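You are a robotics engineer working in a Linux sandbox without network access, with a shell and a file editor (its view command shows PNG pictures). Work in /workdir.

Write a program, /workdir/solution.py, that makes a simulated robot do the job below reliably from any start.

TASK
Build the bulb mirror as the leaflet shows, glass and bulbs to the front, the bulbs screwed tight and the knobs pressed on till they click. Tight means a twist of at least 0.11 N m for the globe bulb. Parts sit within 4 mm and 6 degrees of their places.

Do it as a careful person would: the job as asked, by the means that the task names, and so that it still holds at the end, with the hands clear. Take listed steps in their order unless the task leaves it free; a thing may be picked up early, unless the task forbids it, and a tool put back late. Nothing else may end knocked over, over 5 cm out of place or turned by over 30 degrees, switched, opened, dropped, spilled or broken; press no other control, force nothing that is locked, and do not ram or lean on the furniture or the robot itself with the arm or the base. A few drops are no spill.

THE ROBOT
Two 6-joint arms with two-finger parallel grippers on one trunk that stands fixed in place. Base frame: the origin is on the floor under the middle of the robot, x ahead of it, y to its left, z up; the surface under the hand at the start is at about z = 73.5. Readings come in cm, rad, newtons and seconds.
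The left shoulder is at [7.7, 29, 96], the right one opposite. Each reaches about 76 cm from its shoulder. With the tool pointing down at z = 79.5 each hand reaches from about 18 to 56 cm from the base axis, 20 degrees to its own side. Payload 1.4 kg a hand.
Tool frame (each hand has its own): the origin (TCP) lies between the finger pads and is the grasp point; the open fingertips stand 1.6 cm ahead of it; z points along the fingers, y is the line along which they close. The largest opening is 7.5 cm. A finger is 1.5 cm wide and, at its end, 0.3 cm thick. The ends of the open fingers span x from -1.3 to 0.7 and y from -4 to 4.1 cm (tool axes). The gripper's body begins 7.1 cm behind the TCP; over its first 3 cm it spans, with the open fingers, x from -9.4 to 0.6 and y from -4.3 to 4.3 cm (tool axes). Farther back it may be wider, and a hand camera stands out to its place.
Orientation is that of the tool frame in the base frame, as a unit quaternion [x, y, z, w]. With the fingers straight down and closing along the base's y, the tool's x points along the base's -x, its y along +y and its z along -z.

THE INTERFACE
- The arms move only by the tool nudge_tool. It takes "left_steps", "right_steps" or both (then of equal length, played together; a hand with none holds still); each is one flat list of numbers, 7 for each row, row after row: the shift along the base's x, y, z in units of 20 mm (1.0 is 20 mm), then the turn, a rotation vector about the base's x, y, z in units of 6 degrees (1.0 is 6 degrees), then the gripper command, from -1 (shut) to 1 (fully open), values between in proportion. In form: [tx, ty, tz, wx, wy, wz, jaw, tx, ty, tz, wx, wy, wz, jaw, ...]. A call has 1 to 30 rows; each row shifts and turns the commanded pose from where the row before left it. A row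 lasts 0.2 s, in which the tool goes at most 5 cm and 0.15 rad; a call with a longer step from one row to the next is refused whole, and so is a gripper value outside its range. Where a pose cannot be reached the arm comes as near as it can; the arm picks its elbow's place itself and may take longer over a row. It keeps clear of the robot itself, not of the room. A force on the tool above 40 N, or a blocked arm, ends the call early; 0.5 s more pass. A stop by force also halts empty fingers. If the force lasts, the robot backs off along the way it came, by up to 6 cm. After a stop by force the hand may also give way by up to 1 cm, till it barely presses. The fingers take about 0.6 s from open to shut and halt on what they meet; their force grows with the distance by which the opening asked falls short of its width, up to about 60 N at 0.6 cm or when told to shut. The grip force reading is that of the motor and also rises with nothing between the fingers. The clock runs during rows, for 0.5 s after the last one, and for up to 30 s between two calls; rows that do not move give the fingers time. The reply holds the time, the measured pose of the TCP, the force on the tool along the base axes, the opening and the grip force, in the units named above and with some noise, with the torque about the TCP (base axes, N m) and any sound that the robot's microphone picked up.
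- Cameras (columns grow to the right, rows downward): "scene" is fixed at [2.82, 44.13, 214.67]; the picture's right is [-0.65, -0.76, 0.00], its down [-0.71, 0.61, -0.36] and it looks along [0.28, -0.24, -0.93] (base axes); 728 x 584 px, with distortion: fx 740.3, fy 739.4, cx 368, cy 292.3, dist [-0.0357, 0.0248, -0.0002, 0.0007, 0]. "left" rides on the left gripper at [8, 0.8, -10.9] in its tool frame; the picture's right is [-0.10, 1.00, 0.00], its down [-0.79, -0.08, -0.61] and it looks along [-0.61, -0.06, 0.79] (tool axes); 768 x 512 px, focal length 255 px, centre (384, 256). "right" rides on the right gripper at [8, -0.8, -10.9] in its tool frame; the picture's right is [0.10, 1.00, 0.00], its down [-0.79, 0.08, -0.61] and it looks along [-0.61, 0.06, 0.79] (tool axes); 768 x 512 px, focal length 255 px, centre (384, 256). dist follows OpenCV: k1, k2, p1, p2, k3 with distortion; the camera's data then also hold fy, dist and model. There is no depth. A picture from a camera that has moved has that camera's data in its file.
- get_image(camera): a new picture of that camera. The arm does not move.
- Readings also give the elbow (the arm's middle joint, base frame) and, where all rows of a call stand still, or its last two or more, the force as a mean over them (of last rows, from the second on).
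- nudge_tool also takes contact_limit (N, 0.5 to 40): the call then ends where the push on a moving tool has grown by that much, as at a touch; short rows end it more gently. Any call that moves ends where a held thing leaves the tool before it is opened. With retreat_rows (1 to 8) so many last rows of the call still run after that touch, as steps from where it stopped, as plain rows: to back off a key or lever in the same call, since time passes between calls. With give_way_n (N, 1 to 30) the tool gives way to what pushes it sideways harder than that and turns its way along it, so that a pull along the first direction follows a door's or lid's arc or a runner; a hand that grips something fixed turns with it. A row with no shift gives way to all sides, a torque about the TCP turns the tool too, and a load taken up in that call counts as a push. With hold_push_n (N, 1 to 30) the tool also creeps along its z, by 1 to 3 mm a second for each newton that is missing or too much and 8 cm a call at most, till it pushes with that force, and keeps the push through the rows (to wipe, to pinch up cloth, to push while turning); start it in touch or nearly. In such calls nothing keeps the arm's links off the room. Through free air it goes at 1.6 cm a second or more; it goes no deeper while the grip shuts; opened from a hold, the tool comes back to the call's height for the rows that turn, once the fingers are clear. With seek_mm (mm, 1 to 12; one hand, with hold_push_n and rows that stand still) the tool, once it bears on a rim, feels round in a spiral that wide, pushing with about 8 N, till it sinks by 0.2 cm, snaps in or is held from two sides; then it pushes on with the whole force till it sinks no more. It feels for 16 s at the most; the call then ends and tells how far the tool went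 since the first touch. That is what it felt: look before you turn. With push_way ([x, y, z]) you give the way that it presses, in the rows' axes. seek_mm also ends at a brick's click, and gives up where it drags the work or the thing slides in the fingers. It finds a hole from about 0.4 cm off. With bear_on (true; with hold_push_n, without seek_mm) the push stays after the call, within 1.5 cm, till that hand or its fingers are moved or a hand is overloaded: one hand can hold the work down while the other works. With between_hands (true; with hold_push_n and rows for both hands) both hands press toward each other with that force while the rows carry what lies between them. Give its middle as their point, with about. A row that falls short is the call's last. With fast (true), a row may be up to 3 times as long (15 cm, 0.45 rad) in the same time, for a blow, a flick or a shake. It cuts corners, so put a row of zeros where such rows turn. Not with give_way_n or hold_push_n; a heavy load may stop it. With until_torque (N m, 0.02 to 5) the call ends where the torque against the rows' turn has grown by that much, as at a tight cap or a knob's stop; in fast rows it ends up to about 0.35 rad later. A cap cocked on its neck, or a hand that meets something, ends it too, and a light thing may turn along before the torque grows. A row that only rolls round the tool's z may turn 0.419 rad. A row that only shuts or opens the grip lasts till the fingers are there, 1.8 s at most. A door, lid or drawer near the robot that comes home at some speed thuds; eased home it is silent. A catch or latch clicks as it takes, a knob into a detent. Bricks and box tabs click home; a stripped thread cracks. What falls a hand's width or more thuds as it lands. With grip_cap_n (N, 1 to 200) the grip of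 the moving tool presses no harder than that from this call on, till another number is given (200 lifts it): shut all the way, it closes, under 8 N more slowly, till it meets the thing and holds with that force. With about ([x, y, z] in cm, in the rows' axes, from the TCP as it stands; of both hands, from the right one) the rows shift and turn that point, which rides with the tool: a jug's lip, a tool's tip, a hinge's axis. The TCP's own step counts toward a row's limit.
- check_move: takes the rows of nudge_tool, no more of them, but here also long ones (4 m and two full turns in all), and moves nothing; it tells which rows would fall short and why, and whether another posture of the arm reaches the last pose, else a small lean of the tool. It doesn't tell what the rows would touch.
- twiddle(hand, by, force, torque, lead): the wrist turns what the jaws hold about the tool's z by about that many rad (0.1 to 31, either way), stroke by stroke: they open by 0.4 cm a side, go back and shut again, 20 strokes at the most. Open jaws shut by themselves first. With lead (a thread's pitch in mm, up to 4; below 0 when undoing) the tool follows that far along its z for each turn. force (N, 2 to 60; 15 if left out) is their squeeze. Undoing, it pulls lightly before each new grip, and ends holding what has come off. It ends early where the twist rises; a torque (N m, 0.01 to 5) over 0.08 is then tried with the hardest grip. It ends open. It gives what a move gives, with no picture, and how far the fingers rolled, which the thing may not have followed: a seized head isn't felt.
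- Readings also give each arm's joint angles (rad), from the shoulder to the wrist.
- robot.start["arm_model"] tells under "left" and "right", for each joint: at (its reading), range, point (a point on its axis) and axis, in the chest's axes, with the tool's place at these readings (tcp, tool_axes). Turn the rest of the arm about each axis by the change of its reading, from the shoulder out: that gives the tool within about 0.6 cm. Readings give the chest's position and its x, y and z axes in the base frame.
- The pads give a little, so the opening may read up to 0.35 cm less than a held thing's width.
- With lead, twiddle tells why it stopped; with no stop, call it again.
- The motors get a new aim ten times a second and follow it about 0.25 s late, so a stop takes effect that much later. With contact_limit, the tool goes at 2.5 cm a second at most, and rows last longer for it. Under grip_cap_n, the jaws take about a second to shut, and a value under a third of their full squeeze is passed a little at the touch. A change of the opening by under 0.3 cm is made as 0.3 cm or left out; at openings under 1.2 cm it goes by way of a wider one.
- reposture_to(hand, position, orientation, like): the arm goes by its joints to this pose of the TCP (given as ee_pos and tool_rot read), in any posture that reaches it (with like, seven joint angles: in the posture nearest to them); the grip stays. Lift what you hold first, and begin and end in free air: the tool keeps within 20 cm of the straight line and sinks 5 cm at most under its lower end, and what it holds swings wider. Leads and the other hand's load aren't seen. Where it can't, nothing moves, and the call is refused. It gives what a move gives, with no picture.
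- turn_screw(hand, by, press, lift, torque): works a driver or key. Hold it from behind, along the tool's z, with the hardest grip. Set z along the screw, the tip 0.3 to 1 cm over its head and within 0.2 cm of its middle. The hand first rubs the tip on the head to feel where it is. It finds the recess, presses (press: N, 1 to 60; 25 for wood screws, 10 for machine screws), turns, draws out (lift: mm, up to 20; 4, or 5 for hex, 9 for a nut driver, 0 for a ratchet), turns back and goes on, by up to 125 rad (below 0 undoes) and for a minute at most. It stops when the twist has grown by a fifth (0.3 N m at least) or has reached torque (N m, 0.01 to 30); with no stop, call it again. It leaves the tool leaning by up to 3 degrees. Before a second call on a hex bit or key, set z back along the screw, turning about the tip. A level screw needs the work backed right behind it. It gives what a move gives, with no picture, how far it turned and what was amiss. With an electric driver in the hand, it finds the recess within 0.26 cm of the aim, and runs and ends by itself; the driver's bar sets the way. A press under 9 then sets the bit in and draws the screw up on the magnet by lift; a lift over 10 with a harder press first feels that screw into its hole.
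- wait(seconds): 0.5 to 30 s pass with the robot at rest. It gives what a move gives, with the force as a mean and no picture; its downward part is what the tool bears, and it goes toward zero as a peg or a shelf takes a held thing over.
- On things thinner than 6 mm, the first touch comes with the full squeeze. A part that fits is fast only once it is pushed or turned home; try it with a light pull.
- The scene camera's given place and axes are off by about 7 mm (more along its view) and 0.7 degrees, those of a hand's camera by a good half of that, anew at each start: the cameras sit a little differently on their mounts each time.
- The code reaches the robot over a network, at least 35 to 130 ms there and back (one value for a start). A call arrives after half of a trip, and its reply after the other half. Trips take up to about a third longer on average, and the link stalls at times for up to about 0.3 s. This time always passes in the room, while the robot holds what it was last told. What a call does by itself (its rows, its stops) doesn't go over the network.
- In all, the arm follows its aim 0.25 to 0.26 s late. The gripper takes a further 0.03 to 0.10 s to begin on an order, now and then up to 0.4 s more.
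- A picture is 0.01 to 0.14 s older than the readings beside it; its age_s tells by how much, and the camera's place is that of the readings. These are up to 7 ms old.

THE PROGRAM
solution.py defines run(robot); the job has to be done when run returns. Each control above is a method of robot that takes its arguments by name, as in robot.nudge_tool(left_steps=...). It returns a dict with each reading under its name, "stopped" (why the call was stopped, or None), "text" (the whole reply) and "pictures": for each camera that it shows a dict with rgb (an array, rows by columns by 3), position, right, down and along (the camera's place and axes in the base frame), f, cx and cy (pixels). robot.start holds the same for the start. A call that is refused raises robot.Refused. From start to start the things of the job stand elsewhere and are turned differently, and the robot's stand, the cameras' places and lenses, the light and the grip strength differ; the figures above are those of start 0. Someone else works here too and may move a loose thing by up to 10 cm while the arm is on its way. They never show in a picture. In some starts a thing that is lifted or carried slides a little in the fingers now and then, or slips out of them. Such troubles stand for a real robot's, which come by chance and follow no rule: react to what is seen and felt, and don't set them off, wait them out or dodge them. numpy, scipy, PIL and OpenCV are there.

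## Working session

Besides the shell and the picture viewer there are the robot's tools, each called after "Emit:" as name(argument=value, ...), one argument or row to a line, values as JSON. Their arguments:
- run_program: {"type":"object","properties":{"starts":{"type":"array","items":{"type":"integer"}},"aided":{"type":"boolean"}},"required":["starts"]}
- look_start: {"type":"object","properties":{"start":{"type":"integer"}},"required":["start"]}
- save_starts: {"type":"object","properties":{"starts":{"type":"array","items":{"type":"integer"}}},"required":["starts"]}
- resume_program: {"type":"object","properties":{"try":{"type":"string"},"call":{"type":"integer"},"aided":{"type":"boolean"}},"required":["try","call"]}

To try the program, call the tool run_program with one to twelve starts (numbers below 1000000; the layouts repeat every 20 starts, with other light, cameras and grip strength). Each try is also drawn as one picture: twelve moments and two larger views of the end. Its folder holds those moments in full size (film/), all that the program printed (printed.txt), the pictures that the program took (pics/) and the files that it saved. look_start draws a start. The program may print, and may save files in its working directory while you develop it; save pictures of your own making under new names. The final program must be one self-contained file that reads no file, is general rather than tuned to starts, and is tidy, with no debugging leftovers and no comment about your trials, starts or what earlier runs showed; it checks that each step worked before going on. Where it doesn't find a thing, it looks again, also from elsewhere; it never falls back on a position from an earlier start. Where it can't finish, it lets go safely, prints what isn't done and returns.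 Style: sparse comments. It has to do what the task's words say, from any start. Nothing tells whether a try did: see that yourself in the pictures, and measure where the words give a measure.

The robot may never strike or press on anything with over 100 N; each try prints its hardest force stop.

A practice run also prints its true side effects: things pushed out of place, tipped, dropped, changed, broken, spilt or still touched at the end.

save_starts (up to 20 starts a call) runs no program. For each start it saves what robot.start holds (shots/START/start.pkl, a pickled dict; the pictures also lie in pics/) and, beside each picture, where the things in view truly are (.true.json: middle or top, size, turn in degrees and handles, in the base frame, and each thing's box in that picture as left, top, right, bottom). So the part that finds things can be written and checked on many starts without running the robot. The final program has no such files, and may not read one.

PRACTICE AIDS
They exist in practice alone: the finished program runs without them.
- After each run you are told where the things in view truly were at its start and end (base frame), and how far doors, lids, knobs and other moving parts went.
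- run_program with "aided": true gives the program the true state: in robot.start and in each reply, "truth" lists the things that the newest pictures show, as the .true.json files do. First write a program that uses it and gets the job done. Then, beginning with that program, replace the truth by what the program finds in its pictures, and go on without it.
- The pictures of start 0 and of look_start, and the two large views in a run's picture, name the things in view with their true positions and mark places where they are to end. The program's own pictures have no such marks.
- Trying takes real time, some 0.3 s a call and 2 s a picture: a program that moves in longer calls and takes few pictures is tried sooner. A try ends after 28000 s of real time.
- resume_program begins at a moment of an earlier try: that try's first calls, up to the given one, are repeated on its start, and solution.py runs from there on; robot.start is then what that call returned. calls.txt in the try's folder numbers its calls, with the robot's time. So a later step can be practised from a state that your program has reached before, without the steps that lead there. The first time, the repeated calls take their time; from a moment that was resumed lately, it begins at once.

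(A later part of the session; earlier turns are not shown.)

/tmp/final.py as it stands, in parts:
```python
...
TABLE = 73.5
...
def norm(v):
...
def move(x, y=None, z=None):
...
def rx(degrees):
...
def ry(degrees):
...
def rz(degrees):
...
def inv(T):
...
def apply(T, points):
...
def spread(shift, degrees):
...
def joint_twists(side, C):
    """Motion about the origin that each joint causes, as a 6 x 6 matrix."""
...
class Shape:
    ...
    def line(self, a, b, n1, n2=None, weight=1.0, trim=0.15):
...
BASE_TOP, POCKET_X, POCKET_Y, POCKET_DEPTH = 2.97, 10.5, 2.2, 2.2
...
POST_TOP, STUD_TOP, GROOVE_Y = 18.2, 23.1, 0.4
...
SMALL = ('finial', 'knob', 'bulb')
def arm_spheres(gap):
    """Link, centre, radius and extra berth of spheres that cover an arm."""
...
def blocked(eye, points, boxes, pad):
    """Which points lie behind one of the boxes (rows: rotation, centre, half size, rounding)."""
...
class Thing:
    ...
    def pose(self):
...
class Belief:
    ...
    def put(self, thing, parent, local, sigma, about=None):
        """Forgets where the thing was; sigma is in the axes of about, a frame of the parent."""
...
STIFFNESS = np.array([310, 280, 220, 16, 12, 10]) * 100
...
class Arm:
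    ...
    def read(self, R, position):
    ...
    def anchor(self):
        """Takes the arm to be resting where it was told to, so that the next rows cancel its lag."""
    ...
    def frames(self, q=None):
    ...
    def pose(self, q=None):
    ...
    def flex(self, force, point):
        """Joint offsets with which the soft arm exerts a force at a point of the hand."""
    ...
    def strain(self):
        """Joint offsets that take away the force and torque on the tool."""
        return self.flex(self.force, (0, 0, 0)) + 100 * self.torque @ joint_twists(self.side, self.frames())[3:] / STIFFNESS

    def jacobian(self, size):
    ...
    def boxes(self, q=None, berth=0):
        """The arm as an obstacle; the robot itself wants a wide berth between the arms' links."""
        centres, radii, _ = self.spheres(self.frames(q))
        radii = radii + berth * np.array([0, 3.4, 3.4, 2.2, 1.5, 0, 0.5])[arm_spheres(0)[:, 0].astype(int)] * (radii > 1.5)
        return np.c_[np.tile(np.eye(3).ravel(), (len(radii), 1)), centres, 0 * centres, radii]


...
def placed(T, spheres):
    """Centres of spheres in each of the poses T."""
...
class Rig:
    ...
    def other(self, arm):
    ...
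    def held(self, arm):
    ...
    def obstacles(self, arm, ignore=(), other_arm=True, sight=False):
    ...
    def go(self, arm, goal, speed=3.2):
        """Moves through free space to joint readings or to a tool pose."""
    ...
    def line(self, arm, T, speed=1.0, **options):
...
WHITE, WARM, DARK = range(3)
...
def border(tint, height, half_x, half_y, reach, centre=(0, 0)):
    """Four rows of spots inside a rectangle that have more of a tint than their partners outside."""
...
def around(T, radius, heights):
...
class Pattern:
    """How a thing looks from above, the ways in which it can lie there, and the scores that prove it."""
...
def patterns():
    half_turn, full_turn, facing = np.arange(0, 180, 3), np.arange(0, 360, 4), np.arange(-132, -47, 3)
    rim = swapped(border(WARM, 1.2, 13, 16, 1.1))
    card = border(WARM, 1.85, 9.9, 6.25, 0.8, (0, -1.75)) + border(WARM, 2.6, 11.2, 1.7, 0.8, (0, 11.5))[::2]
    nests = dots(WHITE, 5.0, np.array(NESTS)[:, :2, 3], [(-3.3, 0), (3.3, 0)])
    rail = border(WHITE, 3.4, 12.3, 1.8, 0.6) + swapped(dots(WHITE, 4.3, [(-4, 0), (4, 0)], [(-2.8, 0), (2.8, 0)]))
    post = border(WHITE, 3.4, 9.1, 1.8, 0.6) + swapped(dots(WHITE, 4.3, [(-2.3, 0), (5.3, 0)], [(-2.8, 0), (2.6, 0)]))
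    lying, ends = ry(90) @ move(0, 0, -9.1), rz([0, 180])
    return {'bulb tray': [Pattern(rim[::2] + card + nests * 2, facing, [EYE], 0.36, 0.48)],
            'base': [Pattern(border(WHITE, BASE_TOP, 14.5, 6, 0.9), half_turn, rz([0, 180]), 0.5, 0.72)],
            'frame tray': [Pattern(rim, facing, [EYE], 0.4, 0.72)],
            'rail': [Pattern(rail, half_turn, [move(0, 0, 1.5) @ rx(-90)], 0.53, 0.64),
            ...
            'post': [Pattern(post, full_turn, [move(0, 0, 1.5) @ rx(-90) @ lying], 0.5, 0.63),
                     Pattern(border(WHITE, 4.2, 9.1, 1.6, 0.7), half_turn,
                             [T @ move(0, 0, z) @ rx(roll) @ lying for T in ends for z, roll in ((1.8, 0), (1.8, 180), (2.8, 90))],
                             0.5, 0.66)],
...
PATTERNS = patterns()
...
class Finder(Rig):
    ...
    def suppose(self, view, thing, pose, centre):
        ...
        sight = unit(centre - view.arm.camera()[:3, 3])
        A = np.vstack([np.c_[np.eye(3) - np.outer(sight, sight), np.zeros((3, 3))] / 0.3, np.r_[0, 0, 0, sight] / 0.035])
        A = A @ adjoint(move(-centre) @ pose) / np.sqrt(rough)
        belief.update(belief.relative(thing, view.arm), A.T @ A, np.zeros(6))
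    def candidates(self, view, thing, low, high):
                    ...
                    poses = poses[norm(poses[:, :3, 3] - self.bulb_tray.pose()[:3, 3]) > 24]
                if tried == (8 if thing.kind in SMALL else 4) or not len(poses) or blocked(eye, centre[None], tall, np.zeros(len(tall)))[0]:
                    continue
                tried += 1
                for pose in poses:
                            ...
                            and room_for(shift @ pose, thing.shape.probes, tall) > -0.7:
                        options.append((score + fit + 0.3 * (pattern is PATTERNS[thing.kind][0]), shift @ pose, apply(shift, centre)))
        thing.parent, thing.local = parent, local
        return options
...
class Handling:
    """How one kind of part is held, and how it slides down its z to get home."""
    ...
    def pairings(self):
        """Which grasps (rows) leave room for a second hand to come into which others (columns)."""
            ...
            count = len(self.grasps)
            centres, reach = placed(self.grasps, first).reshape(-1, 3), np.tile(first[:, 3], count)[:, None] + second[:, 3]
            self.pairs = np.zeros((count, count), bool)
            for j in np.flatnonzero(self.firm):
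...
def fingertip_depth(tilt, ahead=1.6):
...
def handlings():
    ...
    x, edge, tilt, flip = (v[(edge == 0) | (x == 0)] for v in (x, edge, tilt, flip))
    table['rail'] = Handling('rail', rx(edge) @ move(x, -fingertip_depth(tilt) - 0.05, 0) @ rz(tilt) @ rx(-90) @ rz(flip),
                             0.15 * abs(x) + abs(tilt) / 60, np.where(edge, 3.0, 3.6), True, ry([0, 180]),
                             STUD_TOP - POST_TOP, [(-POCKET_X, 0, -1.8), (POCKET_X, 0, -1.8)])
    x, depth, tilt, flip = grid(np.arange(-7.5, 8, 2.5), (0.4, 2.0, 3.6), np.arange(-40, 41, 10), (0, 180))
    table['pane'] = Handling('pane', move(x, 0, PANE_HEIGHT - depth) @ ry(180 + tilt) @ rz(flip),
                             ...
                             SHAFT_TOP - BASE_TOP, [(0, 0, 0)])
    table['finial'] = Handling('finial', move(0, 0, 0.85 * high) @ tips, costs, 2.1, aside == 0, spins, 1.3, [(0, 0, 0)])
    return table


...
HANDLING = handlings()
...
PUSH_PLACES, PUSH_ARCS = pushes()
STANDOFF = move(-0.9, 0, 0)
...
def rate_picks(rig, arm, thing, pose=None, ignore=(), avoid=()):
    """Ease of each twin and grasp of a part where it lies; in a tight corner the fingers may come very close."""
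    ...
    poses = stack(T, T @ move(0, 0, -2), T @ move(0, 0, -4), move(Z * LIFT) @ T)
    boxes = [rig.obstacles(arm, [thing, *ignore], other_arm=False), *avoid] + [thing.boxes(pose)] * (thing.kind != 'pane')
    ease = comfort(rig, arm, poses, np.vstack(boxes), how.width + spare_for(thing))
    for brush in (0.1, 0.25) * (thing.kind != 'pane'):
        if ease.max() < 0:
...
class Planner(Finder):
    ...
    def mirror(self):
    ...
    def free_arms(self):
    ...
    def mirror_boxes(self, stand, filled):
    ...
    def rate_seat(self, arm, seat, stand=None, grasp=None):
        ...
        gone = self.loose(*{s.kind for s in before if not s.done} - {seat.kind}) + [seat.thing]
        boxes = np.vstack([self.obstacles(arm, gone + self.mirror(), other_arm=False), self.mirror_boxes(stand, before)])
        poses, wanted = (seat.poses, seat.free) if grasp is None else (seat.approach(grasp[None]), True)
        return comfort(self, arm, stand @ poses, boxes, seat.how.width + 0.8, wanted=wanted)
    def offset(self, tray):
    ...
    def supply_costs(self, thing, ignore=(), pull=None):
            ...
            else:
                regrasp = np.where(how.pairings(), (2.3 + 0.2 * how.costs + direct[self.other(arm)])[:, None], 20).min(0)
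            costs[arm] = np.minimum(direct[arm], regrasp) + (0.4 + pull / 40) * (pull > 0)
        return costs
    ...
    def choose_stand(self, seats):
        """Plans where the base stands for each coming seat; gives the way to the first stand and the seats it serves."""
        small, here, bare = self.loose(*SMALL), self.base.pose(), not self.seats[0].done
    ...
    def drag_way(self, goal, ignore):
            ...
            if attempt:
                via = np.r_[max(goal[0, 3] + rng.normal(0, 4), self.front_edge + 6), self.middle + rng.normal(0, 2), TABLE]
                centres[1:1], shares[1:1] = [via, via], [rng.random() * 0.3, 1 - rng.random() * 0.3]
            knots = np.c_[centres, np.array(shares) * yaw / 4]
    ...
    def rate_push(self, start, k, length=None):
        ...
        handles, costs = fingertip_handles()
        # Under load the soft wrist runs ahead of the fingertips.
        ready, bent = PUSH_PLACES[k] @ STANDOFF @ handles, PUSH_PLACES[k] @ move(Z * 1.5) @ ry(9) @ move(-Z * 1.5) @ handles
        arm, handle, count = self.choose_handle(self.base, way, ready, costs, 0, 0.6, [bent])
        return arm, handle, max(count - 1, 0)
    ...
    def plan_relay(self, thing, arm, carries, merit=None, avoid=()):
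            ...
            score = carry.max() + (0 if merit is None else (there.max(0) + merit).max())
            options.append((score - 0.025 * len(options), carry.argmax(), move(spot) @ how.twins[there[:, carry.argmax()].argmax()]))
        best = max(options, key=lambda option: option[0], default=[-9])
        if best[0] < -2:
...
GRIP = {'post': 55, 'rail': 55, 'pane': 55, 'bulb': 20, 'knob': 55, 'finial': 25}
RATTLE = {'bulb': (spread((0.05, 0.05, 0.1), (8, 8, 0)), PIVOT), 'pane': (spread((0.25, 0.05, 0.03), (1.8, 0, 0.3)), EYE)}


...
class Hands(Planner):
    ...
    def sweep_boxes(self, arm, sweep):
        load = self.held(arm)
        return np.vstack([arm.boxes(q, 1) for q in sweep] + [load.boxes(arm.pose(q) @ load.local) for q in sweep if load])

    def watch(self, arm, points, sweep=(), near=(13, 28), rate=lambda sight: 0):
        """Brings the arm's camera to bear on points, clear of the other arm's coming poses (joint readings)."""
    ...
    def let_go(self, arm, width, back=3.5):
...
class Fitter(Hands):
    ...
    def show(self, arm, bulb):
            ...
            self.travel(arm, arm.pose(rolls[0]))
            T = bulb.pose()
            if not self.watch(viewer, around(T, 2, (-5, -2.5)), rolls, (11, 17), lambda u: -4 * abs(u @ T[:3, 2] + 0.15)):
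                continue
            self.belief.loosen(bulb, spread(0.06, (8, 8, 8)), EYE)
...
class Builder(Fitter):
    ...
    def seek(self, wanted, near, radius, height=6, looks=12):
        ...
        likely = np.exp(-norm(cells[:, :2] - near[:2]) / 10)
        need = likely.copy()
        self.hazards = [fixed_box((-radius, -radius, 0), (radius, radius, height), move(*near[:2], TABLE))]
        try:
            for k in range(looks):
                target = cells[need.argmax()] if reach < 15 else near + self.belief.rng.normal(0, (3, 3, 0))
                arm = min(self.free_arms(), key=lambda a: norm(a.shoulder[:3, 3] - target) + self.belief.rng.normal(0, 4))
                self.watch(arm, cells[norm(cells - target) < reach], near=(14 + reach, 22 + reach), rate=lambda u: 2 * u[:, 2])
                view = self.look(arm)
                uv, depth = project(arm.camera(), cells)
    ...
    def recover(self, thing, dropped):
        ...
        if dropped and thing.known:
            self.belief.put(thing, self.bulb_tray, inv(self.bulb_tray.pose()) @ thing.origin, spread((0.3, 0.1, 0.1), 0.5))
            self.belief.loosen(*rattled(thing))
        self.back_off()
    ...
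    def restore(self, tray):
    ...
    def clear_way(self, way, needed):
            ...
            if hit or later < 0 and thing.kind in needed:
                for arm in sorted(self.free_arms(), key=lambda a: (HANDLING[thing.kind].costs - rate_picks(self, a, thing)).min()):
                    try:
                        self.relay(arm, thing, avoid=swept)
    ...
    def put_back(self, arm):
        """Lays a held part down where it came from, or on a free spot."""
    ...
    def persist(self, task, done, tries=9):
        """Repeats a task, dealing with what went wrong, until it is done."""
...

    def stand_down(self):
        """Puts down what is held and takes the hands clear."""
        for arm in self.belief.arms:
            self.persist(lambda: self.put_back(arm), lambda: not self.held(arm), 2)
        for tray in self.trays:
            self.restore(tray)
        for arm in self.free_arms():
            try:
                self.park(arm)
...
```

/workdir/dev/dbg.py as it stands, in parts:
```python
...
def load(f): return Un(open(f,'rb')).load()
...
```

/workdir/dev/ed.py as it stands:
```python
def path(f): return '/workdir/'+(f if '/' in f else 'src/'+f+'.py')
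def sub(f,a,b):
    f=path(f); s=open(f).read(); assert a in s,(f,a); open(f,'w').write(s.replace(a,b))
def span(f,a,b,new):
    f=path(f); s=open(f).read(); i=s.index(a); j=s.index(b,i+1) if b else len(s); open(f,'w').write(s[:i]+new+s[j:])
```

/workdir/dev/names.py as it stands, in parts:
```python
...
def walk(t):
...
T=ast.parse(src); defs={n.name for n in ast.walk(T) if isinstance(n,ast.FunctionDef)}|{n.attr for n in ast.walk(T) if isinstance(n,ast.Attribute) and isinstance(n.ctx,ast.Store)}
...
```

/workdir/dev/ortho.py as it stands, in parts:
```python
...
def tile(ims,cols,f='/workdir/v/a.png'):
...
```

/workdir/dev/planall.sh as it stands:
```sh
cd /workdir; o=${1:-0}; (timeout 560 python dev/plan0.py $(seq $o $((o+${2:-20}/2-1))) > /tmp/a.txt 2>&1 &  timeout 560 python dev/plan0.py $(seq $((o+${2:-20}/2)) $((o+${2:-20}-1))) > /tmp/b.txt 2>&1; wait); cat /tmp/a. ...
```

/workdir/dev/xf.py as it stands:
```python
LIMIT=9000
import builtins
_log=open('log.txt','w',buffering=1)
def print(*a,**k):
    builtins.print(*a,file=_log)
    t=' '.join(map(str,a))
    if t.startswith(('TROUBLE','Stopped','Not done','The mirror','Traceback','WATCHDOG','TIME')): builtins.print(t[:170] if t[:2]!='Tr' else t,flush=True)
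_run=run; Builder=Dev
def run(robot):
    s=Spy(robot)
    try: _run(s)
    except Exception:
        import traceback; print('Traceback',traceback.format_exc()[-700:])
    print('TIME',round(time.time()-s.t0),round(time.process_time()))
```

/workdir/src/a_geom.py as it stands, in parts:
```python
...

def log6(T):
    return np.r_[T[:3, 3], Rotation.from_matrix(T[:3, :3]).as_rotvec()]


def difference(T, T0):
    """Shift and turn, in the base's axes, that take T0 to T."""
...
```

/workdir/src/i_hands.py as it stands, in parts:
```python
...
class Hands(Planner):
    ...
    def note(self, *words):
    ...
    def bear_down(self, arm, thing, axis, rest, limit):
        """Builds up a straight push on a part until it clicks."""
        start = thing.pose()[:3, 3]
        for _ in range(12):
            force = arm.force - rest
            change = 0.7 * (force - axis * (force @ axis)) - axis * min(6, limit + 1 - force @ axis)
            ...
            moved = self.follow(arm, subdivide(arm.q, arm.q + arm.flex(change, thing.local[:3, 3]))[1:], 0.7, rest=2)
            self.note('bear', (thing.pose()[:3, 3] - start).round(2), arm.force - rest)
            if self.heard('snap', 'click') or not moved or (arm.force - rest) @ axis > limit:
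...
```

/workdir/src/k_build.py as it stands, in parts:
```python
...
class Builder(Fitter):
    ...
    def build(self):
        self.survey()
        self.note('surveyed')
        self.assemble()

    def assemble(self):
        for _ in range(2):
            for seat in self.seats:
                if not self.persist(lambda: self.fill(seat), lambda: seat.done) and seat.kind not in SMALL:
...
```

```bash
cd /workdir && cp -r src /tmp/src_bak && cat > dev/t.py <<'EOF'
exec(open('/workdir/dev/ed.py').read())
sub('d_arm',"""        return self.flex(self.force, (0, 0, 0)) + 100 * self.torque @ joint_twists(self.side, self.frames())[3:] / STIFFNESS
""","""        axes = joint_twists(self.side, self.frames())[3:]
        return self.flex(self.force, (0, 0, 0)) + 100 * self.torque @ axes / STIFFNESS
""")
sub('d_arm',"""        radii = radii + berth * np.array([0, 3.4, 3.4, 2.2, 1.5, 0, 0.5])[arm_spheres(0)[:, 0].astype(int)] * (radii > 1.5)
""","""        links = arm_spheres(0)[:, 0].astype(int)
        radii = radii + berth * np.array([0, 3.4, 3.4, 2.2, 1.5, 0, 0.5])[links] * (radii > 1.5)
""")
sub('f_find',"""    lying, ends = ry(90) @ move(0, 0, -9.1), rz([0, 180])
""","""    lying, ends = ry(90) @ move(0, 0, -9.1), rz([0, 180])
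    rolled = [T @ move(0, 0, z) @ rx(roll) @ lying for T in ends for z, roll in ((1.8, 0), (1.8, 180), (2.8, 90))]
""")
span('f_find',"                     Pattern(border(WHITE, 4.2, 9.1, 1.6, 0.7), half_turn,","            'knob':","""                     Pattern(border(WHITE, 4.2, 9.1, 1.6, 0.7), half_turn, rolled, 0.5, 0.66)],
""")
sub('f_find',"""        A = np.vstack([np.c_[np.eye(3) - np.outer(sight, sight), np.zeros((3, 3))] / 0.3, np.r_[0, 0, 0, sight] / 0.035])
""","""        across = np.c_[np.eye(3) - np.outer(sight, sight), np.zeros((3, 3))]
        A = np.vstack([across / 0.3, np.r_[0, 0, 0, sight] / 0.035])
""")
sub('f_find',"""                if tried == (8 if thing.kind in SMALL else 4) or not len(poses) or blocked(eye, centre[None], tall, np.zeros(len(tall)))[0]:
                    continue
""","""                if tried == (8 if thing.kind in SMALL else 4):
                    break
                if not len(poses) or blocked(eye, centre[None], tall, np.zeros(len(tall)))[0]:
                    continue
""")
sub('f_find',"""                        options.append((score + fit + 0.3 * (pattern is PATTERNS[thing.kind][0]), shift @ pose, apply(shift, centre)))
""","""                        merit = score + fit + 0.3 * (pattern is PATTERNS[thing.kind][0])
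                        options.append((merit, shift @ pose, apply(shift, centre)))
""")
sub('g_grasp',"""            centres, reach = placed(self.grasps, first).reshape(-1, 3), np.tile(first[:, 3], count)[:, None] + second[:, 3]
""","""            centres = placed(self.grasps, first).reshape(-1, 3)
            reach = np.tile(first[:, 3], count)[:, None] + second[:, 3]
""")
sub('g_grasp',"""    table['rail'] = Handling('rail', rx(edge) @ move(x, -fingertip_depth(tilt) - 0.05, 0) @ rz(tilt) @ rx(-90) @ rz(flip),
                             0.15 * abs(x) + abs(tilt) / 60, np.where(edge, 3.0, 3.6), True, ry([0, 180]),
                             STUD_TOP - POST_TOP, [(-POCKET_X, 0, -1.8), (POCKET_X, 0, -1.8)])
""","""    grasps = rx(edge) @ move(x, -fingertip_depth(tilt) - 0.05, 0) @ rz(tilt) @ rx(-90) @ rz(flip)
    table['rail'] = Handling('rail', grasps, 0.15 * abs(x) + abs(tilt) / 60, np.where(edge, 3.0, 3.6), True,
                             ry([0, 180]), STUD_TOP - POST_TOP, [(-POCKET_X, 0, -1.8), (POCKET_X, 0, -1.8)])
""")
sub('g_grasp',"""    table['finial'] = Handling('finial', move(0, 0, 0.85 * high) @ tips, costs, 2.1, aside == 0, spins, 1.3, [(0, 0, 0)])
""","""    table['finial'] = Handling('finial', move(0, 0, 0.85 * high) @ tips, costs, 2.1, aside == 0, spins,
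                               1.3, [(0, 0, 0)])
""")
sub('g_grasp',"""    boxes = [rig.obstacles(arm, [thing, *ignore], other_arm=False), *avoid] + [thing.boxes(pose)] * (thing.kind != 'pane')
""","""    boxes = [rig.obstacles(arm, [thing, *ignore], other_arm=False), *avoid]
    boxes += [thing.boxes(pose)] * (thing.kind != 'pane')
""")
sub('h_plan',"""        boxes = np.vstack([self.obstacles(arm, gone + self.mirror(), other_arm=False), self.mirror_boxes(stand, before)])
""","""        boxes = self.obstacles(arm, gone + self.mirror(), other_arm=False)
        boxes = np.vstack([boxes, self.mirror_boxes(stand, before)])
""")
sub('h_plan',"""                regrasp = np.where(how.pairings(), (2.3 + 0.2 * how.costs + direct[self.other(arm)])[:, None], 20).min(0)
""","""                passed = 2.3 + 0.2 * how.costs + direct[self.other(arm)]
                regrasp = np.where(how.pairings(), passed[:, None], 20).min(0)
""")
sub('h_plan','''"""Plans where the base stands for each coming seat; gives the way to the first stand and the seats it serves."""''',
 '''"""Plans a stand of the base for each coming seat; gives the way to the first and the seats that it serves."""''')
sub('h_plan',"""                via = np.r_[max(goal[0, 3] + rng.normal(0, 4), self.front_edge + 6), self.middle + rng.normal(0, 2), TABLE]
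""","""                ahead = max(goal[0, 3] + rng.normal(0, 4), self.front_edge + 6)
                via = np.r_[ahead, self.middle + rng.normal(0, 2), TABLE]
""")
sub('h_plan',"""        # Under load the soft wrist runs ahead of the fingertips.
        ready, bent = PUSH_PLACES[k] @ STANDOFF @ handles, PUSH_PLACES[k] @ move(Z * 1.5) @ ry(9) @ move(-Z * 1.5) @ handles
""","""        ready = PUSH_PLACES[k] @ STANDOFF @ handles
        # Under load the soft wrist runs ahead of the fingertips.
        bent = PUSH_PLACES[k] @ move(Z * 1.5) @ ry(9) @ move(-Z * 1.5) @ handles
""")
sub('h_plan',"""            options.append((score - 0.025 * len(options), carry.argmax(), move(spot) @ how.twins[there[:, carry.argmax()].argmax()]))
""","""            pose = move(spot) @ how.twins[there[:, carry.argmax()].argmax()]
            options.append((score - 0.025 * len(options), carry.argmax(), pose))
""")
sub('i_hands',"""PIVOT), 'pane': (spread((0.25""","""PIVOT),
          'pane': (spread((0.25""")
sub('i_hands',"""        return np.vstack([arm.boxes(q, 1) for q in sweep] + [load.boxes(arm.pose(q) @ load.local) for q in sweep if load])
""","""        carried = [load.boxes(arm.pose(q) @ load.local) for q in sweep if load]
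        return np.vstack([arm.boxes(q, 1) for q in sweep] + carried)
""")
sub('j_fit',"""            T = bulb.pose()
            if not self.watch(viewer, around(T, 2, (-5, -2.5)), rolls, (11, 17), lambda u: -4 * abs(u @ T[:3, 2] + 0.15)):
""","""            neck, axis = around(bulb.pose(), 2, (-5, -2.5)), bulb.pose()[:3, 2]
            if not self.watch(viewer, neck, rolls, (11, 17), lambda u: -4 * abs(u @ axis + 0.15)):
""")
sub('k_build',"""                arm = min(self.free_arms(), key=lambda a: norm(a.shoulder[:3, 3] - target) + self.belief.rng.normal(0, 4))
                self.watch(arm, cells[norm(cells - target) < reach], near=(14 + reach, 22 + reach), rate=lambda u: 2 * u[:, 2])
""","""                arm = min(self.free_arms(), key=lambda a: norm(a.shoulder[:3, 3] - target) + rng.normal(0, 4))
                patch = cells[norm(cells - target) < reach]
                self.watch(arm, patch, near=(14 + reach, 22 + reach), rate=lambda u: 2 * u[:, 2])
""")
sub('k_build',"near + self.belief.rng.normal(0, (3, 3, 0))","near + rng.normal(0, (3, 3, 0))")
sub('k_build',"        need = likely.copy()\n","        need, rng = likely.copy(), self.belief.rng\n")
sub('k_build',"""            self.belief.put(thing, self.bulb_tray, inv(self.bulb_tray.pose()) @ thing.origin, spread((0.3, 0.1, 0.1), 0.5))
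""","""            holder = inv(self.bulb_tray.pose()) @ thing.origin
            self.belief.put(thing, self.bulb_tray, holder, spread((0.3, 0.1, 0.1), 0.5))
""")
sub('k_build',"""                for arm in sorted(self.free_arms(), key=lambda a: (HANDLING[thing.kind].costs - rate_picks(self, a, thing)).min()):
""","""                costs = HANDLING[thing.kind].costs
                for arm in sorted(self.free_arms(), key=lambda a: (costs - rate_picks(self, a, thing)).min()):
""")
sub('k_build','''    def stand_down(self):
        """Puts down what is held and takes the hands clear."""
        for arm in self.belief.arms:
            self.persist(lambda: self.put_back(arm), lambda: not self.held(arm), 2)
        for tray in self.trays:
            self.restore(tray)
        for arm in self.free_arms():
''','''    def unload(self, arm):
        """Lowers a part that has no better place until it rests on something, and lets go."""
        thing = self.held(arm)
        arm.anchor()
        self.line(arm, move(Z * (TABLE + 1 - arm.pose()[2, 3])) @ arm.pose(), contact_limit=8)
        self.belief.put(thing, None, thing.pose(), spread(0.5, 5))
        self.let_go(arm, arm.gap + 0.3)

    def stand_down(self):
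        """Puts down what is held, slides the trays back and takes the hands clear."""
        for arm in self.belief.arms:
            with suppress(Hopeless):
                self.persist(lambda: self.put_back(arm), lambda: not self.held(arm), 2)
            if self.held(arm):
                self.unload(arm)
        for tray in self.trays:
            with suppress(Hopeless):
                self.restore(tray)
            if self.offset(tray) > 5:
                self.flaws.append(f'the {tray.kind} is not back in its place')
        for arm in self.free_arms():
''')
sub('k_build',"""        self.note('surveyed')
        self.assemble()

    def assemble(self):
""","""        self.note('surveyed')
        self.assemble()

    def assemble(self):
        \"\"\"Fits the parts in their order; a second round makes good what the inspection finds amiss.\"\"\"
""")
EOF
python dev/t.py && python dev/tidy.py /tmp/final.py && cat dev/names.py && python dev/names.py; awk 'length>120{print FNR": "$0}' /tmp/final.py; grep -n "#" /tmp/final.py | grep -v "# -----"
```

```text
3058 lines; over 120: 0
import symtable,builtins,sys,ast
src=open(sys.argv[1] if len(sys.argv)>1 else '/workdir/solution.py').read(); top=symtable.symtable(src,'s','exec')
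G={s.get_name() for s in top.get_symbols() if s.is_assigned() or s.is_imported() or s.is_namespace()}|set(dir(builtins))
def walk(t):
    for s in t.get_symbols():
        if s.is_referenced() and s.is_global() and s.get_name() not in G: print('undefined',s.get_name(),'in',t.get_name())
    for c in t.get_children(): walk(c)
walk(top)
T=ast.parse(src); defs={n.name for n in ast.walk(T) if isinstance(n,ast.FunctionDef)}|{n.attr for n in ast.walk(T) if isinstance(n,ast.Attribute) and isinstance(n.ctx,ast.Store)}
for n in ast.walk(T):
    if isinstance(n,ast.Attribute) and isinstance(n.value,ast.Name) and n.value.id in('self','belief','arm','rig') and n.attr not in defs: print('no attr',n.attr,n.lineno)
550:        # Points of one edge share their errors, so an edge counts as few measurements.
1869:        # Under load the soft wrist runs ahead of the fingertips.
1880:        # What has gone too far away can hardly be pushed back.
```

```bash
cd /workdir && cat src/c_see.py
```

```text
# ---------------------------------------------------------------- pictures

FOCAL, CENTRE = 254.8, np.array([383.5, 255.5])


def nominal_mount(side):
    along = unit([-0.609, -0.06 * side, 0.791])
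    right = unit([-0.0975 * side, 0.995, 0])
    right = unit(right - along * (along @ right))
    return frame(np.array([right, np.cross(along, right), along]).T, (8.02, 0.8 * side, -10.96))


def project(camera, points):
    local = (points - camera[:3, 3]) @ camera[:3, :3]
    return local[..., :2] / np.maximum(local[..., 2:], 0.5) * FOCAL + CENTRE, local[..., 2]


def sample(image, uv):
    count = uv.size // 2
    flat = np.zeros((count // 1000 + 1) * 2000, np.float32)
    flat[:uv.size] = uv.ravel()
    out = cv2.remap(image, flat.reshape(-1, 1000, 2), None, cv2.INTER_LINEAR, borderMode=cv2.BORDER_REPLICATE)
    return out.reshape((-1,) + image.shape[2:])[:count].reshape(uv.shape[:-1] + image.shape[2:])


def hand_mask(mount, gap):
    mask = np.zeros((512, 768), np.uint8)
    tip = [(0.7, 0, 1.6), (0.7, 0.3, 1.6), (-1.3, 0, 1.6), (0.7, 0.67, -1.4), (0.7, 0, -1.4), (-3.2, 0, -1.4)]
    root = tip[3:] + [(0.7, 2.4, -5.1), (0.7, 2.5, -7.3), (0.7, 0, -7.3), (-8, 0, -6)]
    body = [(0.9, 4.5, -6.5), (0.9, 4.5, -10), (-2, 3, -16), (0.9, -4.5, -6.5), (0.9, -4.5, -10), (-2, -3, -16)]
    hulls = [(np.array(part) + Y * gap / 2) * (1, sign, 1) for part in (tip, root) for sign in (-1, 1)]
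    for hull in hulls + [np.array(body)]:
        cv2.fillConvexPoly(mask, cv2.convexHull(project(mount, hull)[0].astype(np.int32)), 255)
    mask = cv2.dilate(mask, np.ones((7, 7)))
    mask[:3] = mask[-3:] = mask[:, :3] = mask[:, -3:] = 255
    return mask


def blocked(eye, points, boxes, pad):
    """Which points lie behind one of the boxes (rows: rotation, centre, half size, rounding)."""
    R, centre, half, rounding = boxes[:, :9].reshape(-1, 3, 3), boxes[:, 9:12], boxes[:, 12:15], boxes[:, 15]
    length = norm(points - eye)
    ray = unit(points - eye) @ R + 1e-9
    start = (eye - centre)[:, None] @ R
    reach = (half + (rounding + pad)[:, None])[:, None]
    a, b = (-reach - start) / ray, (reach - start) / ray
    enter, leave = np.minimum(a, b).max(2), np.maximum(a, b).min(2)
    nearest = start - ray * (ray * start).sum(2, keepdims=True)
    inside = norm(nearest) < (norm(half) + rounding + pad)[:, None]
    deep = np.where(half.any(1)[:, None], enter, -(ray * start).sum(2) - 0.5 * rounding[:, None])
    return (inside & (enter < leave) & (leave > 0) & (deep < length - np.maximum(0.1, 4 * pad)[:, None])).any(0)


class View:
    """One picture of a hand camera."""

    def __init__(self, arm, rgb):
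        self.arm, self.rgb, self.camera, self.matches = arm, rgb, None, {}
        self.image = cv2.GaussianBlur(np.sqrt(rgb.astype(np.float32) + 8) * 16, (0, 0), 0.6)
        self.mask = hand_mask(arm.mount, arm.gap)
        self.fields, self.tints = {}, None

    def tint(self, index):
        """How white, how warm or how dark each pixel is, whatever the light."""
        if self.tints is None:
            r, g, b = cv2.split(np.log(cv2.GaussianBlur(self.rgb.astype(np.float32), (0, 0), 0.9) + 12))
            self.tints = np.min([r, g, b], 0), (r + g) / 2 - b, cv2.dilate(-np.max([r, g, b], 0), np.ones((3, 3)))
        return self.tints[index]

    def field(self, blur):
        """Edge strength and doubled edge angle, as a vector for each pixel."""
        if not self.fields:
            grey = self.image.mean(2, keepdims=True)
            image = grey + 2 * (self.image - grey)
            gx, gy = (cv2.Sobel(image, -1, *d) / 8 for d in ((1, 0), (0, 1)))
            v = np.stack([(gx * gx - gy * gy).mean(2), 2 * (gx * gy).mean(2)], 2)
            self.fields[0] = v / (norm(v) + 30)[..., None]
        if blur not in self.fields:
            self.fields[blur] = cv2.GaussianBlur(self.fields[0], (0, 0), blur)
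        return self.fields[blur]

    def peaks(self, uv, normal, reach):
        """Offsets and strengths of the image's edges along the normals."""
        s = np.arange(-reach - 1, reach + 1.01, 0.5)
        along = normal[:, ::-1] * (-1, 1)
        spots = uv[:, None, None] + s[:, None, None] * normal[:, None, None]
        profile = sample(self.image, spots + np.arange(-1.5, 2)[:, None] * along[:, None, None]).mean(2)
        step = profile[:, 2:] - profile[:, :-2]
        grey = step.mean(2)
        size = np.sqrt(grey ** 2 + 4 * ((step - grey[..., None]) ** 2).mean(2))
        a, b, c = size[:, :-2], size[:, 1:-1], size[:, 2:]
        strength = b * ((b >= a) & (b > c))
        offset = s[2:-2] + np.clip(0.25 * (a - c) / np.minimum(a - 2 * b + c, -1e-6), -0.3, 0.3)
        best = np.argsort(-strength, 1)[:, :4]
        strength = np.take_along_axis(strength, best, 1)
        return np.take_along_axis(offset, best, 1), strength ** 2 / (strength ** 2 + 30)


class Outline:
    """The edges of a shape as a camera, given in the shape's frame, should see them."""

    def __init__(self, rows, camera):
        P = rows[:, :3]
        self.uv, depth = project(camera, P)
        self.normal = unit((np.cross(P - camera[:3, 3], rows[:, 3:6]) @ camera[:3, :3])[:, :2])
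        slope = (self.uv - CENTRE) / FOCAL
        pull = (camera[:3, :2].T - slope[:, :, None] * camera[:3, 2]) * (FOCAL / depth)[:, None, None]
        self.flow = np.concatenate([pull, np.cross(P[:, None], pull)], 2)
        self.J = (self.normal[:, :, None] * self.flow).sum(1)
        pixels = norm(project(camera, P + rows[:, 3:6] * rows[:, 7:8])[0] - self.uv)
        group = rows[:, 8].astype(int)
        # Points of one edge share their errors, so an edge counts as few measurements.
        length = np.bincount(group, pixels)[group] + 1e-9
        self.count = rows[:, 6] * pixels / length * 3 * length / (length + 25)
        self.weight = rows[:, 6] * pixels / np.sqrt(1 + length / 40)
        self.noise = 0.4 ** 2 + (0.02 * FOCAL / depth) ** 2


def coarse_guesses(view, outline, root, rng):
    """Twists, in units of the prior's root, that put the outline on edges of the picture."""
    pick = rng.choice(len(outline.uv), 90, p=outline.weight / outline.weight.sum())
    flow, (nx, ny) = outline.flow[pick] @ root, outline.normal[pick].T
    doubled = np.stack([nx * nx - ny * ny, 2 * nx * ny], 1)
    scale = np.sqrt((flow ** 2).sum(1).mean(0))
    wide = norm(scale) > 10
    guesses = rng.normal(size=(8000 if wide else 2500, 6)) * 1.25
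    for blur, keep in ((6.0, 120), (4.0, 80)) * int(wide) + ((3.0, 60), (2.0, 40), (1.2, 40)):
        spots = outline.uv[pick] + (flow @ guesses.T).transpose(2, 0, 1)
        score = (sample(view.field(blur), spots) * doubled).sum(2).mean(1)
        best = guesses[np.argsort(-score * np.exp(-0.012 * (guesses ** 2).sum(1)))[:keep]]
        guesses = np.repeat(best, 25, 0) + rng.normal(size=(keep * 25, 6)) * np.minimum(0.6 * blur / scale, 0.5)
    chosen = []
    for guess in best:
        if all(norm((guess - other) * scale) > 4 for other in chosen):
            chosen.append(guess)
    return chosen[:4]


def refine(view, rows, camera, root, guess, widths):
    """Fits the edges from one guess; gives the score, the twist and the picture's information on it."""
    for width in widths:
        outline = Outline(rows, inv(exp6(root @ guess)) @ camera)
        offset, strength = view.peaks(outline.uv, outline.normal, np.ceil(2.2 * width))
        J, start, index = outline.J @ root, guess, np.arange(len(rows))
        for sigma in width * np.array([1, 0.85, 0.7, 0.6]):
            fit = strength * np.exp(-0.5 * ((offset - (J @ (guess - start))[:, None]) / sigma) ** 2)
            best = fit.argmax(1)
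            trust, target = fit[index, best], offset[index, best] + J @ start
            w = trust * outline.count / outline.noise
            guess = np.linalg.solve(J.T @ (J * w[:, None]) + np.eye(6), J.T @ (w * target))
    evidence = outline.J.T @ (w * target)
    score = trust @ outline.weight / outline.weight.sum()
    return score, guess, outline.J.T @ (outline.J * w[:, None]), evidence


# ---------------------------------------------------------------- what is known

class Thing:
    """A part or tray, placed in the frame of a hand, of another thing or of the robot's base."""

    def __init__(self, kind, shape=None):
        self.kind, self.shape = kind, shape or SHAPES[kind]
        self.parent, self.local, self.origin, self.slot = None, EYE, EYE, None
        self.known = self.fallen = False

    def pose(self):
        return self.local if self.parent is None else self.parent.pose() @ self.local

    def jacobian(self, size):
        H = np.zeros((6, size)) if self.parent is None else self.parent.jacobian(size)
        H[:, self.slot] += adjoint(self.pose())
        return H

    def correct(self, d):
        self.local = self.local @ exp6(d)

    def boxes(self, T=None):
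        T, solids = self.pose() if T is None else T, self.shape.solids
        return np.c_[np.tile(T[:3, :3].ravel(), (len(solids), 1)), apply(T, solids[:, :3]), solids[:, 3:]]


class Belief:
    """One Kalman filter over the errors of both arms and the poses of all things."""

    def __init__(self):
        self.P, self.arms, self.things = np.zeros((0, 0)), [], []
        self.rng = np.random.default_rng(1)

    def enrol(self, member, sigma):
        size = len(self.P)
        member.slot = slice(size, size + len(sigma))
        self.P = np.pad(self.P, (0, len(sigma)))
        self.P[member.slot, member.slot] = np.diag(np.square(sigma))

    def add(self, kind, shape=None):
        thing = Thing(kind, shape)
        self.enrol(thing, np.zeros(6))
        self.things.append(thing)
        return thing

    def put(self, thing, parent, local, sigma, about=None):
        """Forgets where the thing was; sigma is in the axes of about, a frame of the parent."""
        thing.parent, thing.local, thing.known = parent, local, True
        self.P[thing.slot] = self.P[:, thing.slot] = 0
        self.loosen(thing, sigma, about)

    def loosen(self, thing, sigma, about=None):
        A = adjoint(inv(thing.local) @ (move(thing.local[:3, 3]) if about is None else about)) * sigma
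        self.P[thing.slot, thing.slot] += A @ A.T

    def loosen_together(self, things, sigma, about):
        """Allows for things with one parent having moved as one."""
        A = np.zeros((len(self.P), 6))
        for thing in things:
            A[thing.slot] = adjoint(inv(thing.local) @ about) * sigma
        self.P += A @ A.T

    def soften(self, share):
        """Takes back some certainty about the arms and about what lies on the table."""
        for arm in self.arms:
            self.P[arm.slot, arm.slot] += np.diag((share * arm.sigma) ** 2)
        for thing in self.things:
            if thing.known and thing.parent is None:
                self.loosen(thing, share * spread((2, 2, 0.2), (0.5, 0.5, 4)))

    def adopt(self, thing, parent):
        """From now on a thing moves with what it lies on."""
        thing.parent, thing.local = parent, inv(parent.pose()) @ thing.pose()
        A = adjoint(inv(thing.local))
        self.P[thing.slot] -= A @ self.P[parent.slot]
        self.P[:, thing.slot] -= self.P[:, parent.slot] @ A.T

    def respin(self, thing, twin):
        """Swaps a thing's pose for one that looks the same."""
        A = adjoint(inv(twin))
        thing.local = thing.local @ twin
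        self.P[thing.slot] = A @ self.P[thing.slot]
        self.P[:, thing.slot] = self.P[:, thing.slot] @ A.T

    def doubt(self, thing, other, point):
        """Covariance of a point of a thing against another thing or a hand."""
        H = thing.jacobian(len(self.P)) - other.jacobian(len(self.P))
        H = H[:3] + np.cross(H[3:].T, point).T
        return H @ self.P @ H.T

    def relative(self, thing, arm):
        """How the state moves the thing against the arm's camera, in the thing's frame."""
        size = len(self.P)
        return adjoint(inv(thing.pose())) @ (thing.jacobian(size) - arm.camera_jacobian(size))

    def update(self, H, information, evidence):
        PH = self.P @ H.T
        gain = PH @ np.linalg.inv(np.eye(len(H)) + information @ H @ PH)
        step = gain @ evidence
        self.P -= gain @ information @ PH.T
        self.P = (self.P + self.P.T) / 2
        for member in self.arms + self.things:
            member.correct(step[member.slot])

    def visible(self, view, thing):
        arm, T = view.arm, thing.pose()
        camera = arm.camera()
        eye = camera[:3, 3]
        rows = thing.shape.edges(apply(inv(T), eye))
        points = apply(T, rows[:, :3])
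        uv, depth = project(camera, points)
        keep = (depth > 2) & (depth < 70) & (abs(uv - CENTRE) < CENTRE - 3).all(1)
        if thing.kind == 'fingers':
            return rows[keep]
        keep &= (sample(view.mask, uv) == 0) & (points[:, 2] > TABLE + TRAY_FLOOR + 0.25)
        if keep.any():
            parts = [(t.boxes(), -0.12 if t is thing else -0.08 if t.parent is thing or t is thing.parent else 0.08)
                     for t in self.things if t.known]
            parts += [(other.blinds(), 0.15) for other in self.arms if other is not arm]
            pad = np.concatenate([np.full(len(boxes), pad) for boxes, pad in parts])
            keep[keep] = ~blocked(eye, points[keep], np.vstack([boxes for boxes, _ in parts]), pad)
        return rows[keep]

    def match(self, view, thing, below=np.inf):
        """Best fit of a thing, or of its lower part, in a picture; None where too little of it is in view."""
        rows = self.visible(view, thing)
        rows = rows[rows[:, 2] < below]
        if len(rows) < 10:
            return None
        camera = inv(thing.pose()) @ view.arm.camera()
        outline = Outline(rows, camera)
        if outline.weight.sum() < 18:
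            return None
        H = self.relative(thing, view.arm)
        S = H @ self.P @ H.T + np.diag(spread(0.003, 0.01) ** 2)
        L = np.linalg.cholesky(S)
        flow = outline.flow.reshape(-1, 6) @ L
        root = L @ np.linalg.eigh(flow.T @ flow)[1]
        doubt = np.sqrt((flow ** 2).sum(1).mean())
        guesses = [np.zeros(6)] + (coarse_guesses(view, outline, root, self.rng) if doubt > 1.3 else [])
        fits = [refine(view, rows, camera, root, guess, (2.6, 1.6)) for guess in guesses]
        score, guess, information, evidence = max(fits, key=lambda f: f[0] * np.exp(-0.008 * f[1] @ f[1]))
        return Match(score, norm(guess), doubt, outline.weight.sum(), root @ guess, (H, information, evidence))

    def distinctness(self, view, thing):
        """How many times its doubt a thing lies from the nearest of its kind."""
        place = thing.pose()[:3, 3]
        doubt = np.linalg.inv(self.doubt(thing, view.arm, place) + 0.01 * np.eye(3))
        gaps = [t.pose()[:3, 3] - place for t in self.things if t.known and t.kind == thing.kind and t is not thing]
        return np.sqrt(min([gap @ doubt @ gap for gap in gaps], default=999))

    def state(self):
        return self.P.copy(), [dict(vars(member)) for member in self.arms + self.things]

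    def revert(self, state):
        self.P = state[0]
        for member, values in zip(self.arms + self.things, state[1]):
            vars(member).update(values)

    def absorb(self, view, things):
        """Corrects the belief by each thing's match in turn, the clear ones first."""
        matches = {}
        for strict in (True, False):
            for thing in things:
                found = matches.get(thing)
                if (not found.good and found.doubt > 4) if found else self.distinctness(view, thing) > 4.5 + 3 * strict:
                    found = self.match(view, thing)
                    if found:
                        found.good &= not strict or found.doubt < 4 or found.score > 0.6 and found.size > 60
                        matches[thing] = found
                    if found and found.good:
                        self.update(*found.measurement)
        return matches

    def observe(self, view, things=None):
        """Corrects the belief by a picture; where one odd match spoils others, it starts over with that one last."""
        eye, before = view.arm.camera()[:3, 3], self.state()
        things = [t for t in things or self.things if t.known and norm(t.pose()[:3, 3] - eye) < 65]
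        things.sort(key=lambda t: np.trace(self.doubt(t, view.arm, t.pose()[:3, 3]))
                    + 0.05 / (1 + len(t.shape.probes)) + (t.kind == 'pane'))
        matches = self.absorb(view, things)
        odd = [t for t, found in matches.items() if found.good and (found.surprise > 2.2 or found.doubt > 8)]
        if odd and any(found.score < 0.3 and found.size > 40 for found in matches.values()):
            after = self.state()
            self.revert(before)
            others = self.absorb(view, sorted(things, key=lambda t: t in odd))
            if sum(m.score * m.size for m in others.values()) > sum(m.score * m.size for m in matches.values()):
                matches = others
            else:
                self.revert(after)
        view.camera = view.arm.camera()
        return matches


class Match:
    def __init__(self, score, surprise, doubt, size, twist, measurement):
        self.score, self.surprise, self.doubt, self.size = score, surprise, doubt, size
        self.twist, self.measurement = twist, measurement
        self.good = score > 0.4 + min(doubt, 20) / 150 and surprise < 5.5
```

```bash
cd /workdir && cat > dev/unused.py <<'EOF'
import ast,sys,collections
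src=open(sys.argv[1]).read(); T=ast.parse(src)
for f in ast.walk(T):
    if isinstance(f,ast.FunctionDef):
        st={n.id for n in ast.walk(f) if isinstance(n,ast.Name) and isinstance(n.ctx,ast.Store)}|{a.arg for a in f.args.args}
        ld={n.id for n in ast.walk(f) if isinstance(n,ast.Name) and isinstance(n.ctx,ast.Load)}
        u=st-ld-{'_','self'}
        if u: print('unused local',f.name,u)
loads={n.id for n in ast.walk(T) if isinstance(n,ast.Name) and isinstance(n.ctx,ast.Load)}|{n.attr for n in ast.walk(T) if isinstance(n,ast.Attribute) and isinstance(n.ctx,ast.Load)}
for n in ast.walk(T):
    if isinstance(n,(ast.FunctionDef,ast.ClassDef)) and n.name not in loads and not n.name.startswith('__'): print('unused def',n.name)
    if isinstance(n,ast.Attribute) and isinstance(n.ctx,ast.Store) and n.attr not in loads: print('unused attr',n.attr,n.lineno)
for n in T.body:
    if isinstance(n,ast.Assign):
        for m in ast.walk(n):
            if isinstance(m,ast.Name) and isinstance(m.ctx,ast.Store) and m.id not in loads: print('unused global',m.id)
EOF
python dev/unused.py /tmp/final.py; python dev/names.py /tmp/final.py; grep -n "\.camera\b[^(]" /tmp/final.py; grep -n "view.camera\b\|\.camera\b[^(]" dev/dbg.py dev/common.py dev/xf.py dev/ov.py | head; tail -30 /tmp/final.py
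```

```text
unused local bear_down {'start'}
unused def log6
496:        self.arm, self.rgb, self.camera, self.matches = arm, rgb, None, {}
784:        view.camera = view.arm.camera()
        self.let_go(arm, arm.gap + 0.3)

    def stand_down(self):
        """Puts down what is held, slides the trays back and takes the hands clear."""
        for arm in self.belief.arms:
            with suppress(Hopeless):
                self.persist(lambda: self.put_back(arm), lambda: not self.held(arm), 2)
            if self.held(arm):
                self.unload(arm)
        for tray in self.trays:
            with suppress(Hopeless):
                self.restore(tray)
            if self.offset(tray) > 5:
                self.flaws.append(f'the {tray.kind} is not back in its place')
        for arm in self.free_arms():
            try:
                self.park(arm)
            except Failed:
                self.back_off()


def run(robot):
    builder = Builder(robot)
    for stage in (builder.build, builder.stand_down):
        try:
            stage()
        except Exception as trouble:
            print(f'Stopped: {trouble}.')
    undone = [f'a {seat.kind} is not fitted' for seat in builder.seats if not seat.done] + builder.flaws
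    print('Not done: ' + '; '.join(undone) + '.' if undone else 'The mirror is built.')
```

```bash
cd /workdir && grep -n "log6\|\.camera\b[^(]" dev/*.py | cut -c1-140 | head; cat dev/plan0.py | head -40; cat dev/lib.py
```

```text
dev/common.py:22:        if tag=='grasp': d=log6(inv(goal)@arm.pose()); return print(tag,thing.kind,s.robot.calls,d[:3],d[3:]/DEG)
dev/common.py:23:        d=log6(inv(goal)@thing.pose()); key=HANDLING[thing.kind].keys[0]; R=goal[:3,:3]
exec(open('/workdir/dev/lib.py').read()); exec(open('/workdir/dev/lay.py').read())
f=lambda T:'(%.0f,%.0f|%.0f)'%(*T[:2,3],heading(T[:3,1]))
class Dry(Builder):
    def say(s,w): s.out.append(w)
    def note(s,tag,*w):
        if tag=='stand': s.say('STAND(%.0f,%.0f|%.0f)x%d'%(*w[0],w[1],w[2]))
        if tag=='trouble':
            s.say('TROUBLE[%s]'%w[0]); s.n=getattr(s,'n',0)+1
            if s.n>5: raise Hopeless('many')
    def noise(s,a,b): r=s.rng; return move(*r.normal(0,a,2),0)@rz(r.normal(0,b))
    def drag(s,thing,way):
        handles,width=(wall_handles(),2.25) if thing is s.base else (rim_handles(),0.5)
        arm,h,n=s.choose_handle(thing,way,*handles,width+1.2)
        if n<min(4,len(way)): raise NoPlan('no hand can move the '+thing.kind)
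        s.say('%s%s%d/%d'%('d' if thing is s.base else 'tray',arm.name[0],n,len(way))); thing.local=way[n-1]@s.noise(0.25,0.8)
    def shove(s,k,length):
        arm,h,n=s.rate_push(level(s.base.pose()),k,length)
        s.base.local=s.base.local@PUSH_ARCS[k,n]@s.noise(0.25+0.025*n,1+0.12*n); s.say('p%s%d'%(arm.name[0],n)+f(s.base.local))
    def pick(s,arm,thing,j):
        s.belief.respin(thing,HANDLING[thing.kind].twins[rate_picks(s,arm,thing)[:,j].argmax()]); thing.origin=thing.pose()
        s.belief.put(thing,arm,inv(HANDLING[thing.kind].grasps[j]),np.zeros(6))
    def put_down(s,arm,thing,pose): s.say('relay'); s.belief.put(thing,None,pose,np.zeros(6))
    def hand_over(s,arm,thing,merit):
        how=HANDLING[thing.kind]; i,j,T=s.plan_handover(thing,arm,merit,rate_picks(s,s.other(arm),thing).max(0)-how.costs); s.say('hand'); thing.origin=thing.pose()
        s.belief.put(thing,arm,inv(how.grasps[j]),np.zeros(6))
    def fit(s,arm,seat,thing):
        span=s.orient(arm,seat,thing); s.say(seat.kind[:2]+arm.name[0].upper()+(str(span) if seat.kind=='bulb' else ''))
        s.belief.put(thing,s.base,seat.local,np.zeros(6)); seat.thing=thing; seat.done=True
    def back_off(s): pass
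    def inspect(s): pass
def plan(i):
    global s
    t0=time.time(); s,P=layout(i%20,Dry); s.rng=np.random.default_rng(i); s.belief.rng=np.random.default_rng(i); s.out=[f(s.base.pose())]
    s.area=np.array([(s.front_edge-1,s.bulb_tray.pose()[1,3]-24),(s.front_edge+37,s.frame_tray.pose()[1,3]+22)])
    try: s.assemble()
    except Hopeless as e: s.say('HOPELESS')
    print(i,'%.0fs'%(time.time()-t0),'OK' if all(x.done for x in s.seats) else 'FAIL',' '.join(s.out),flush=True)
if __name__=='__main__':
    for i in map(int,sys.argv[1:]): plan(i)
import pickle,json,glob,sys,time
for _f in sorted(glob.glob('/workdir/src/[a-x]_*.py')): exec(compile(open(_f).read(),_f,'exec'))
np.set_printoptions(precision=2,suppress=True,linewidth=200)
exec(open('/workdir/dev/aid.py').read())
```

```bash
cd /workdir && cat > dev/t.py <<'EOF'
exec(open('/workdir/dev/ed.py').read())
sub('a_geom','''def log6(T):
    return np.r_[T[:3, 3], Rotation.from_matrix(T[:3, :3]).as_rotvec()]


''','')
s=open('/workdir/dev/aid.py').read()
open('/workdir/dev/aid.py','w').write('''
def log6(T):
    return np.r_[T[:3, 3], Rotation.from_matrix(T[:3, :3]).as_rotvec()]
'''+s)
sub('i_hands',"        start = thing.pose()[:3, 3]\n        for _ in range(12):\n            force = arm.force - rest","        for _ in range(12):\n            force = arm.force - rest")
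sub('i_hands',"(thing.pose()[:3, 3] - start).round(2)","thing.pose()[:3, 3].round(2)")
EOF
python dev/t.py; grep -n "camera" dev/dbg.py dev/common.py dev/xf.py | cut -c1-160; sh dev/planall.sh 0 20
```

```text
20
```

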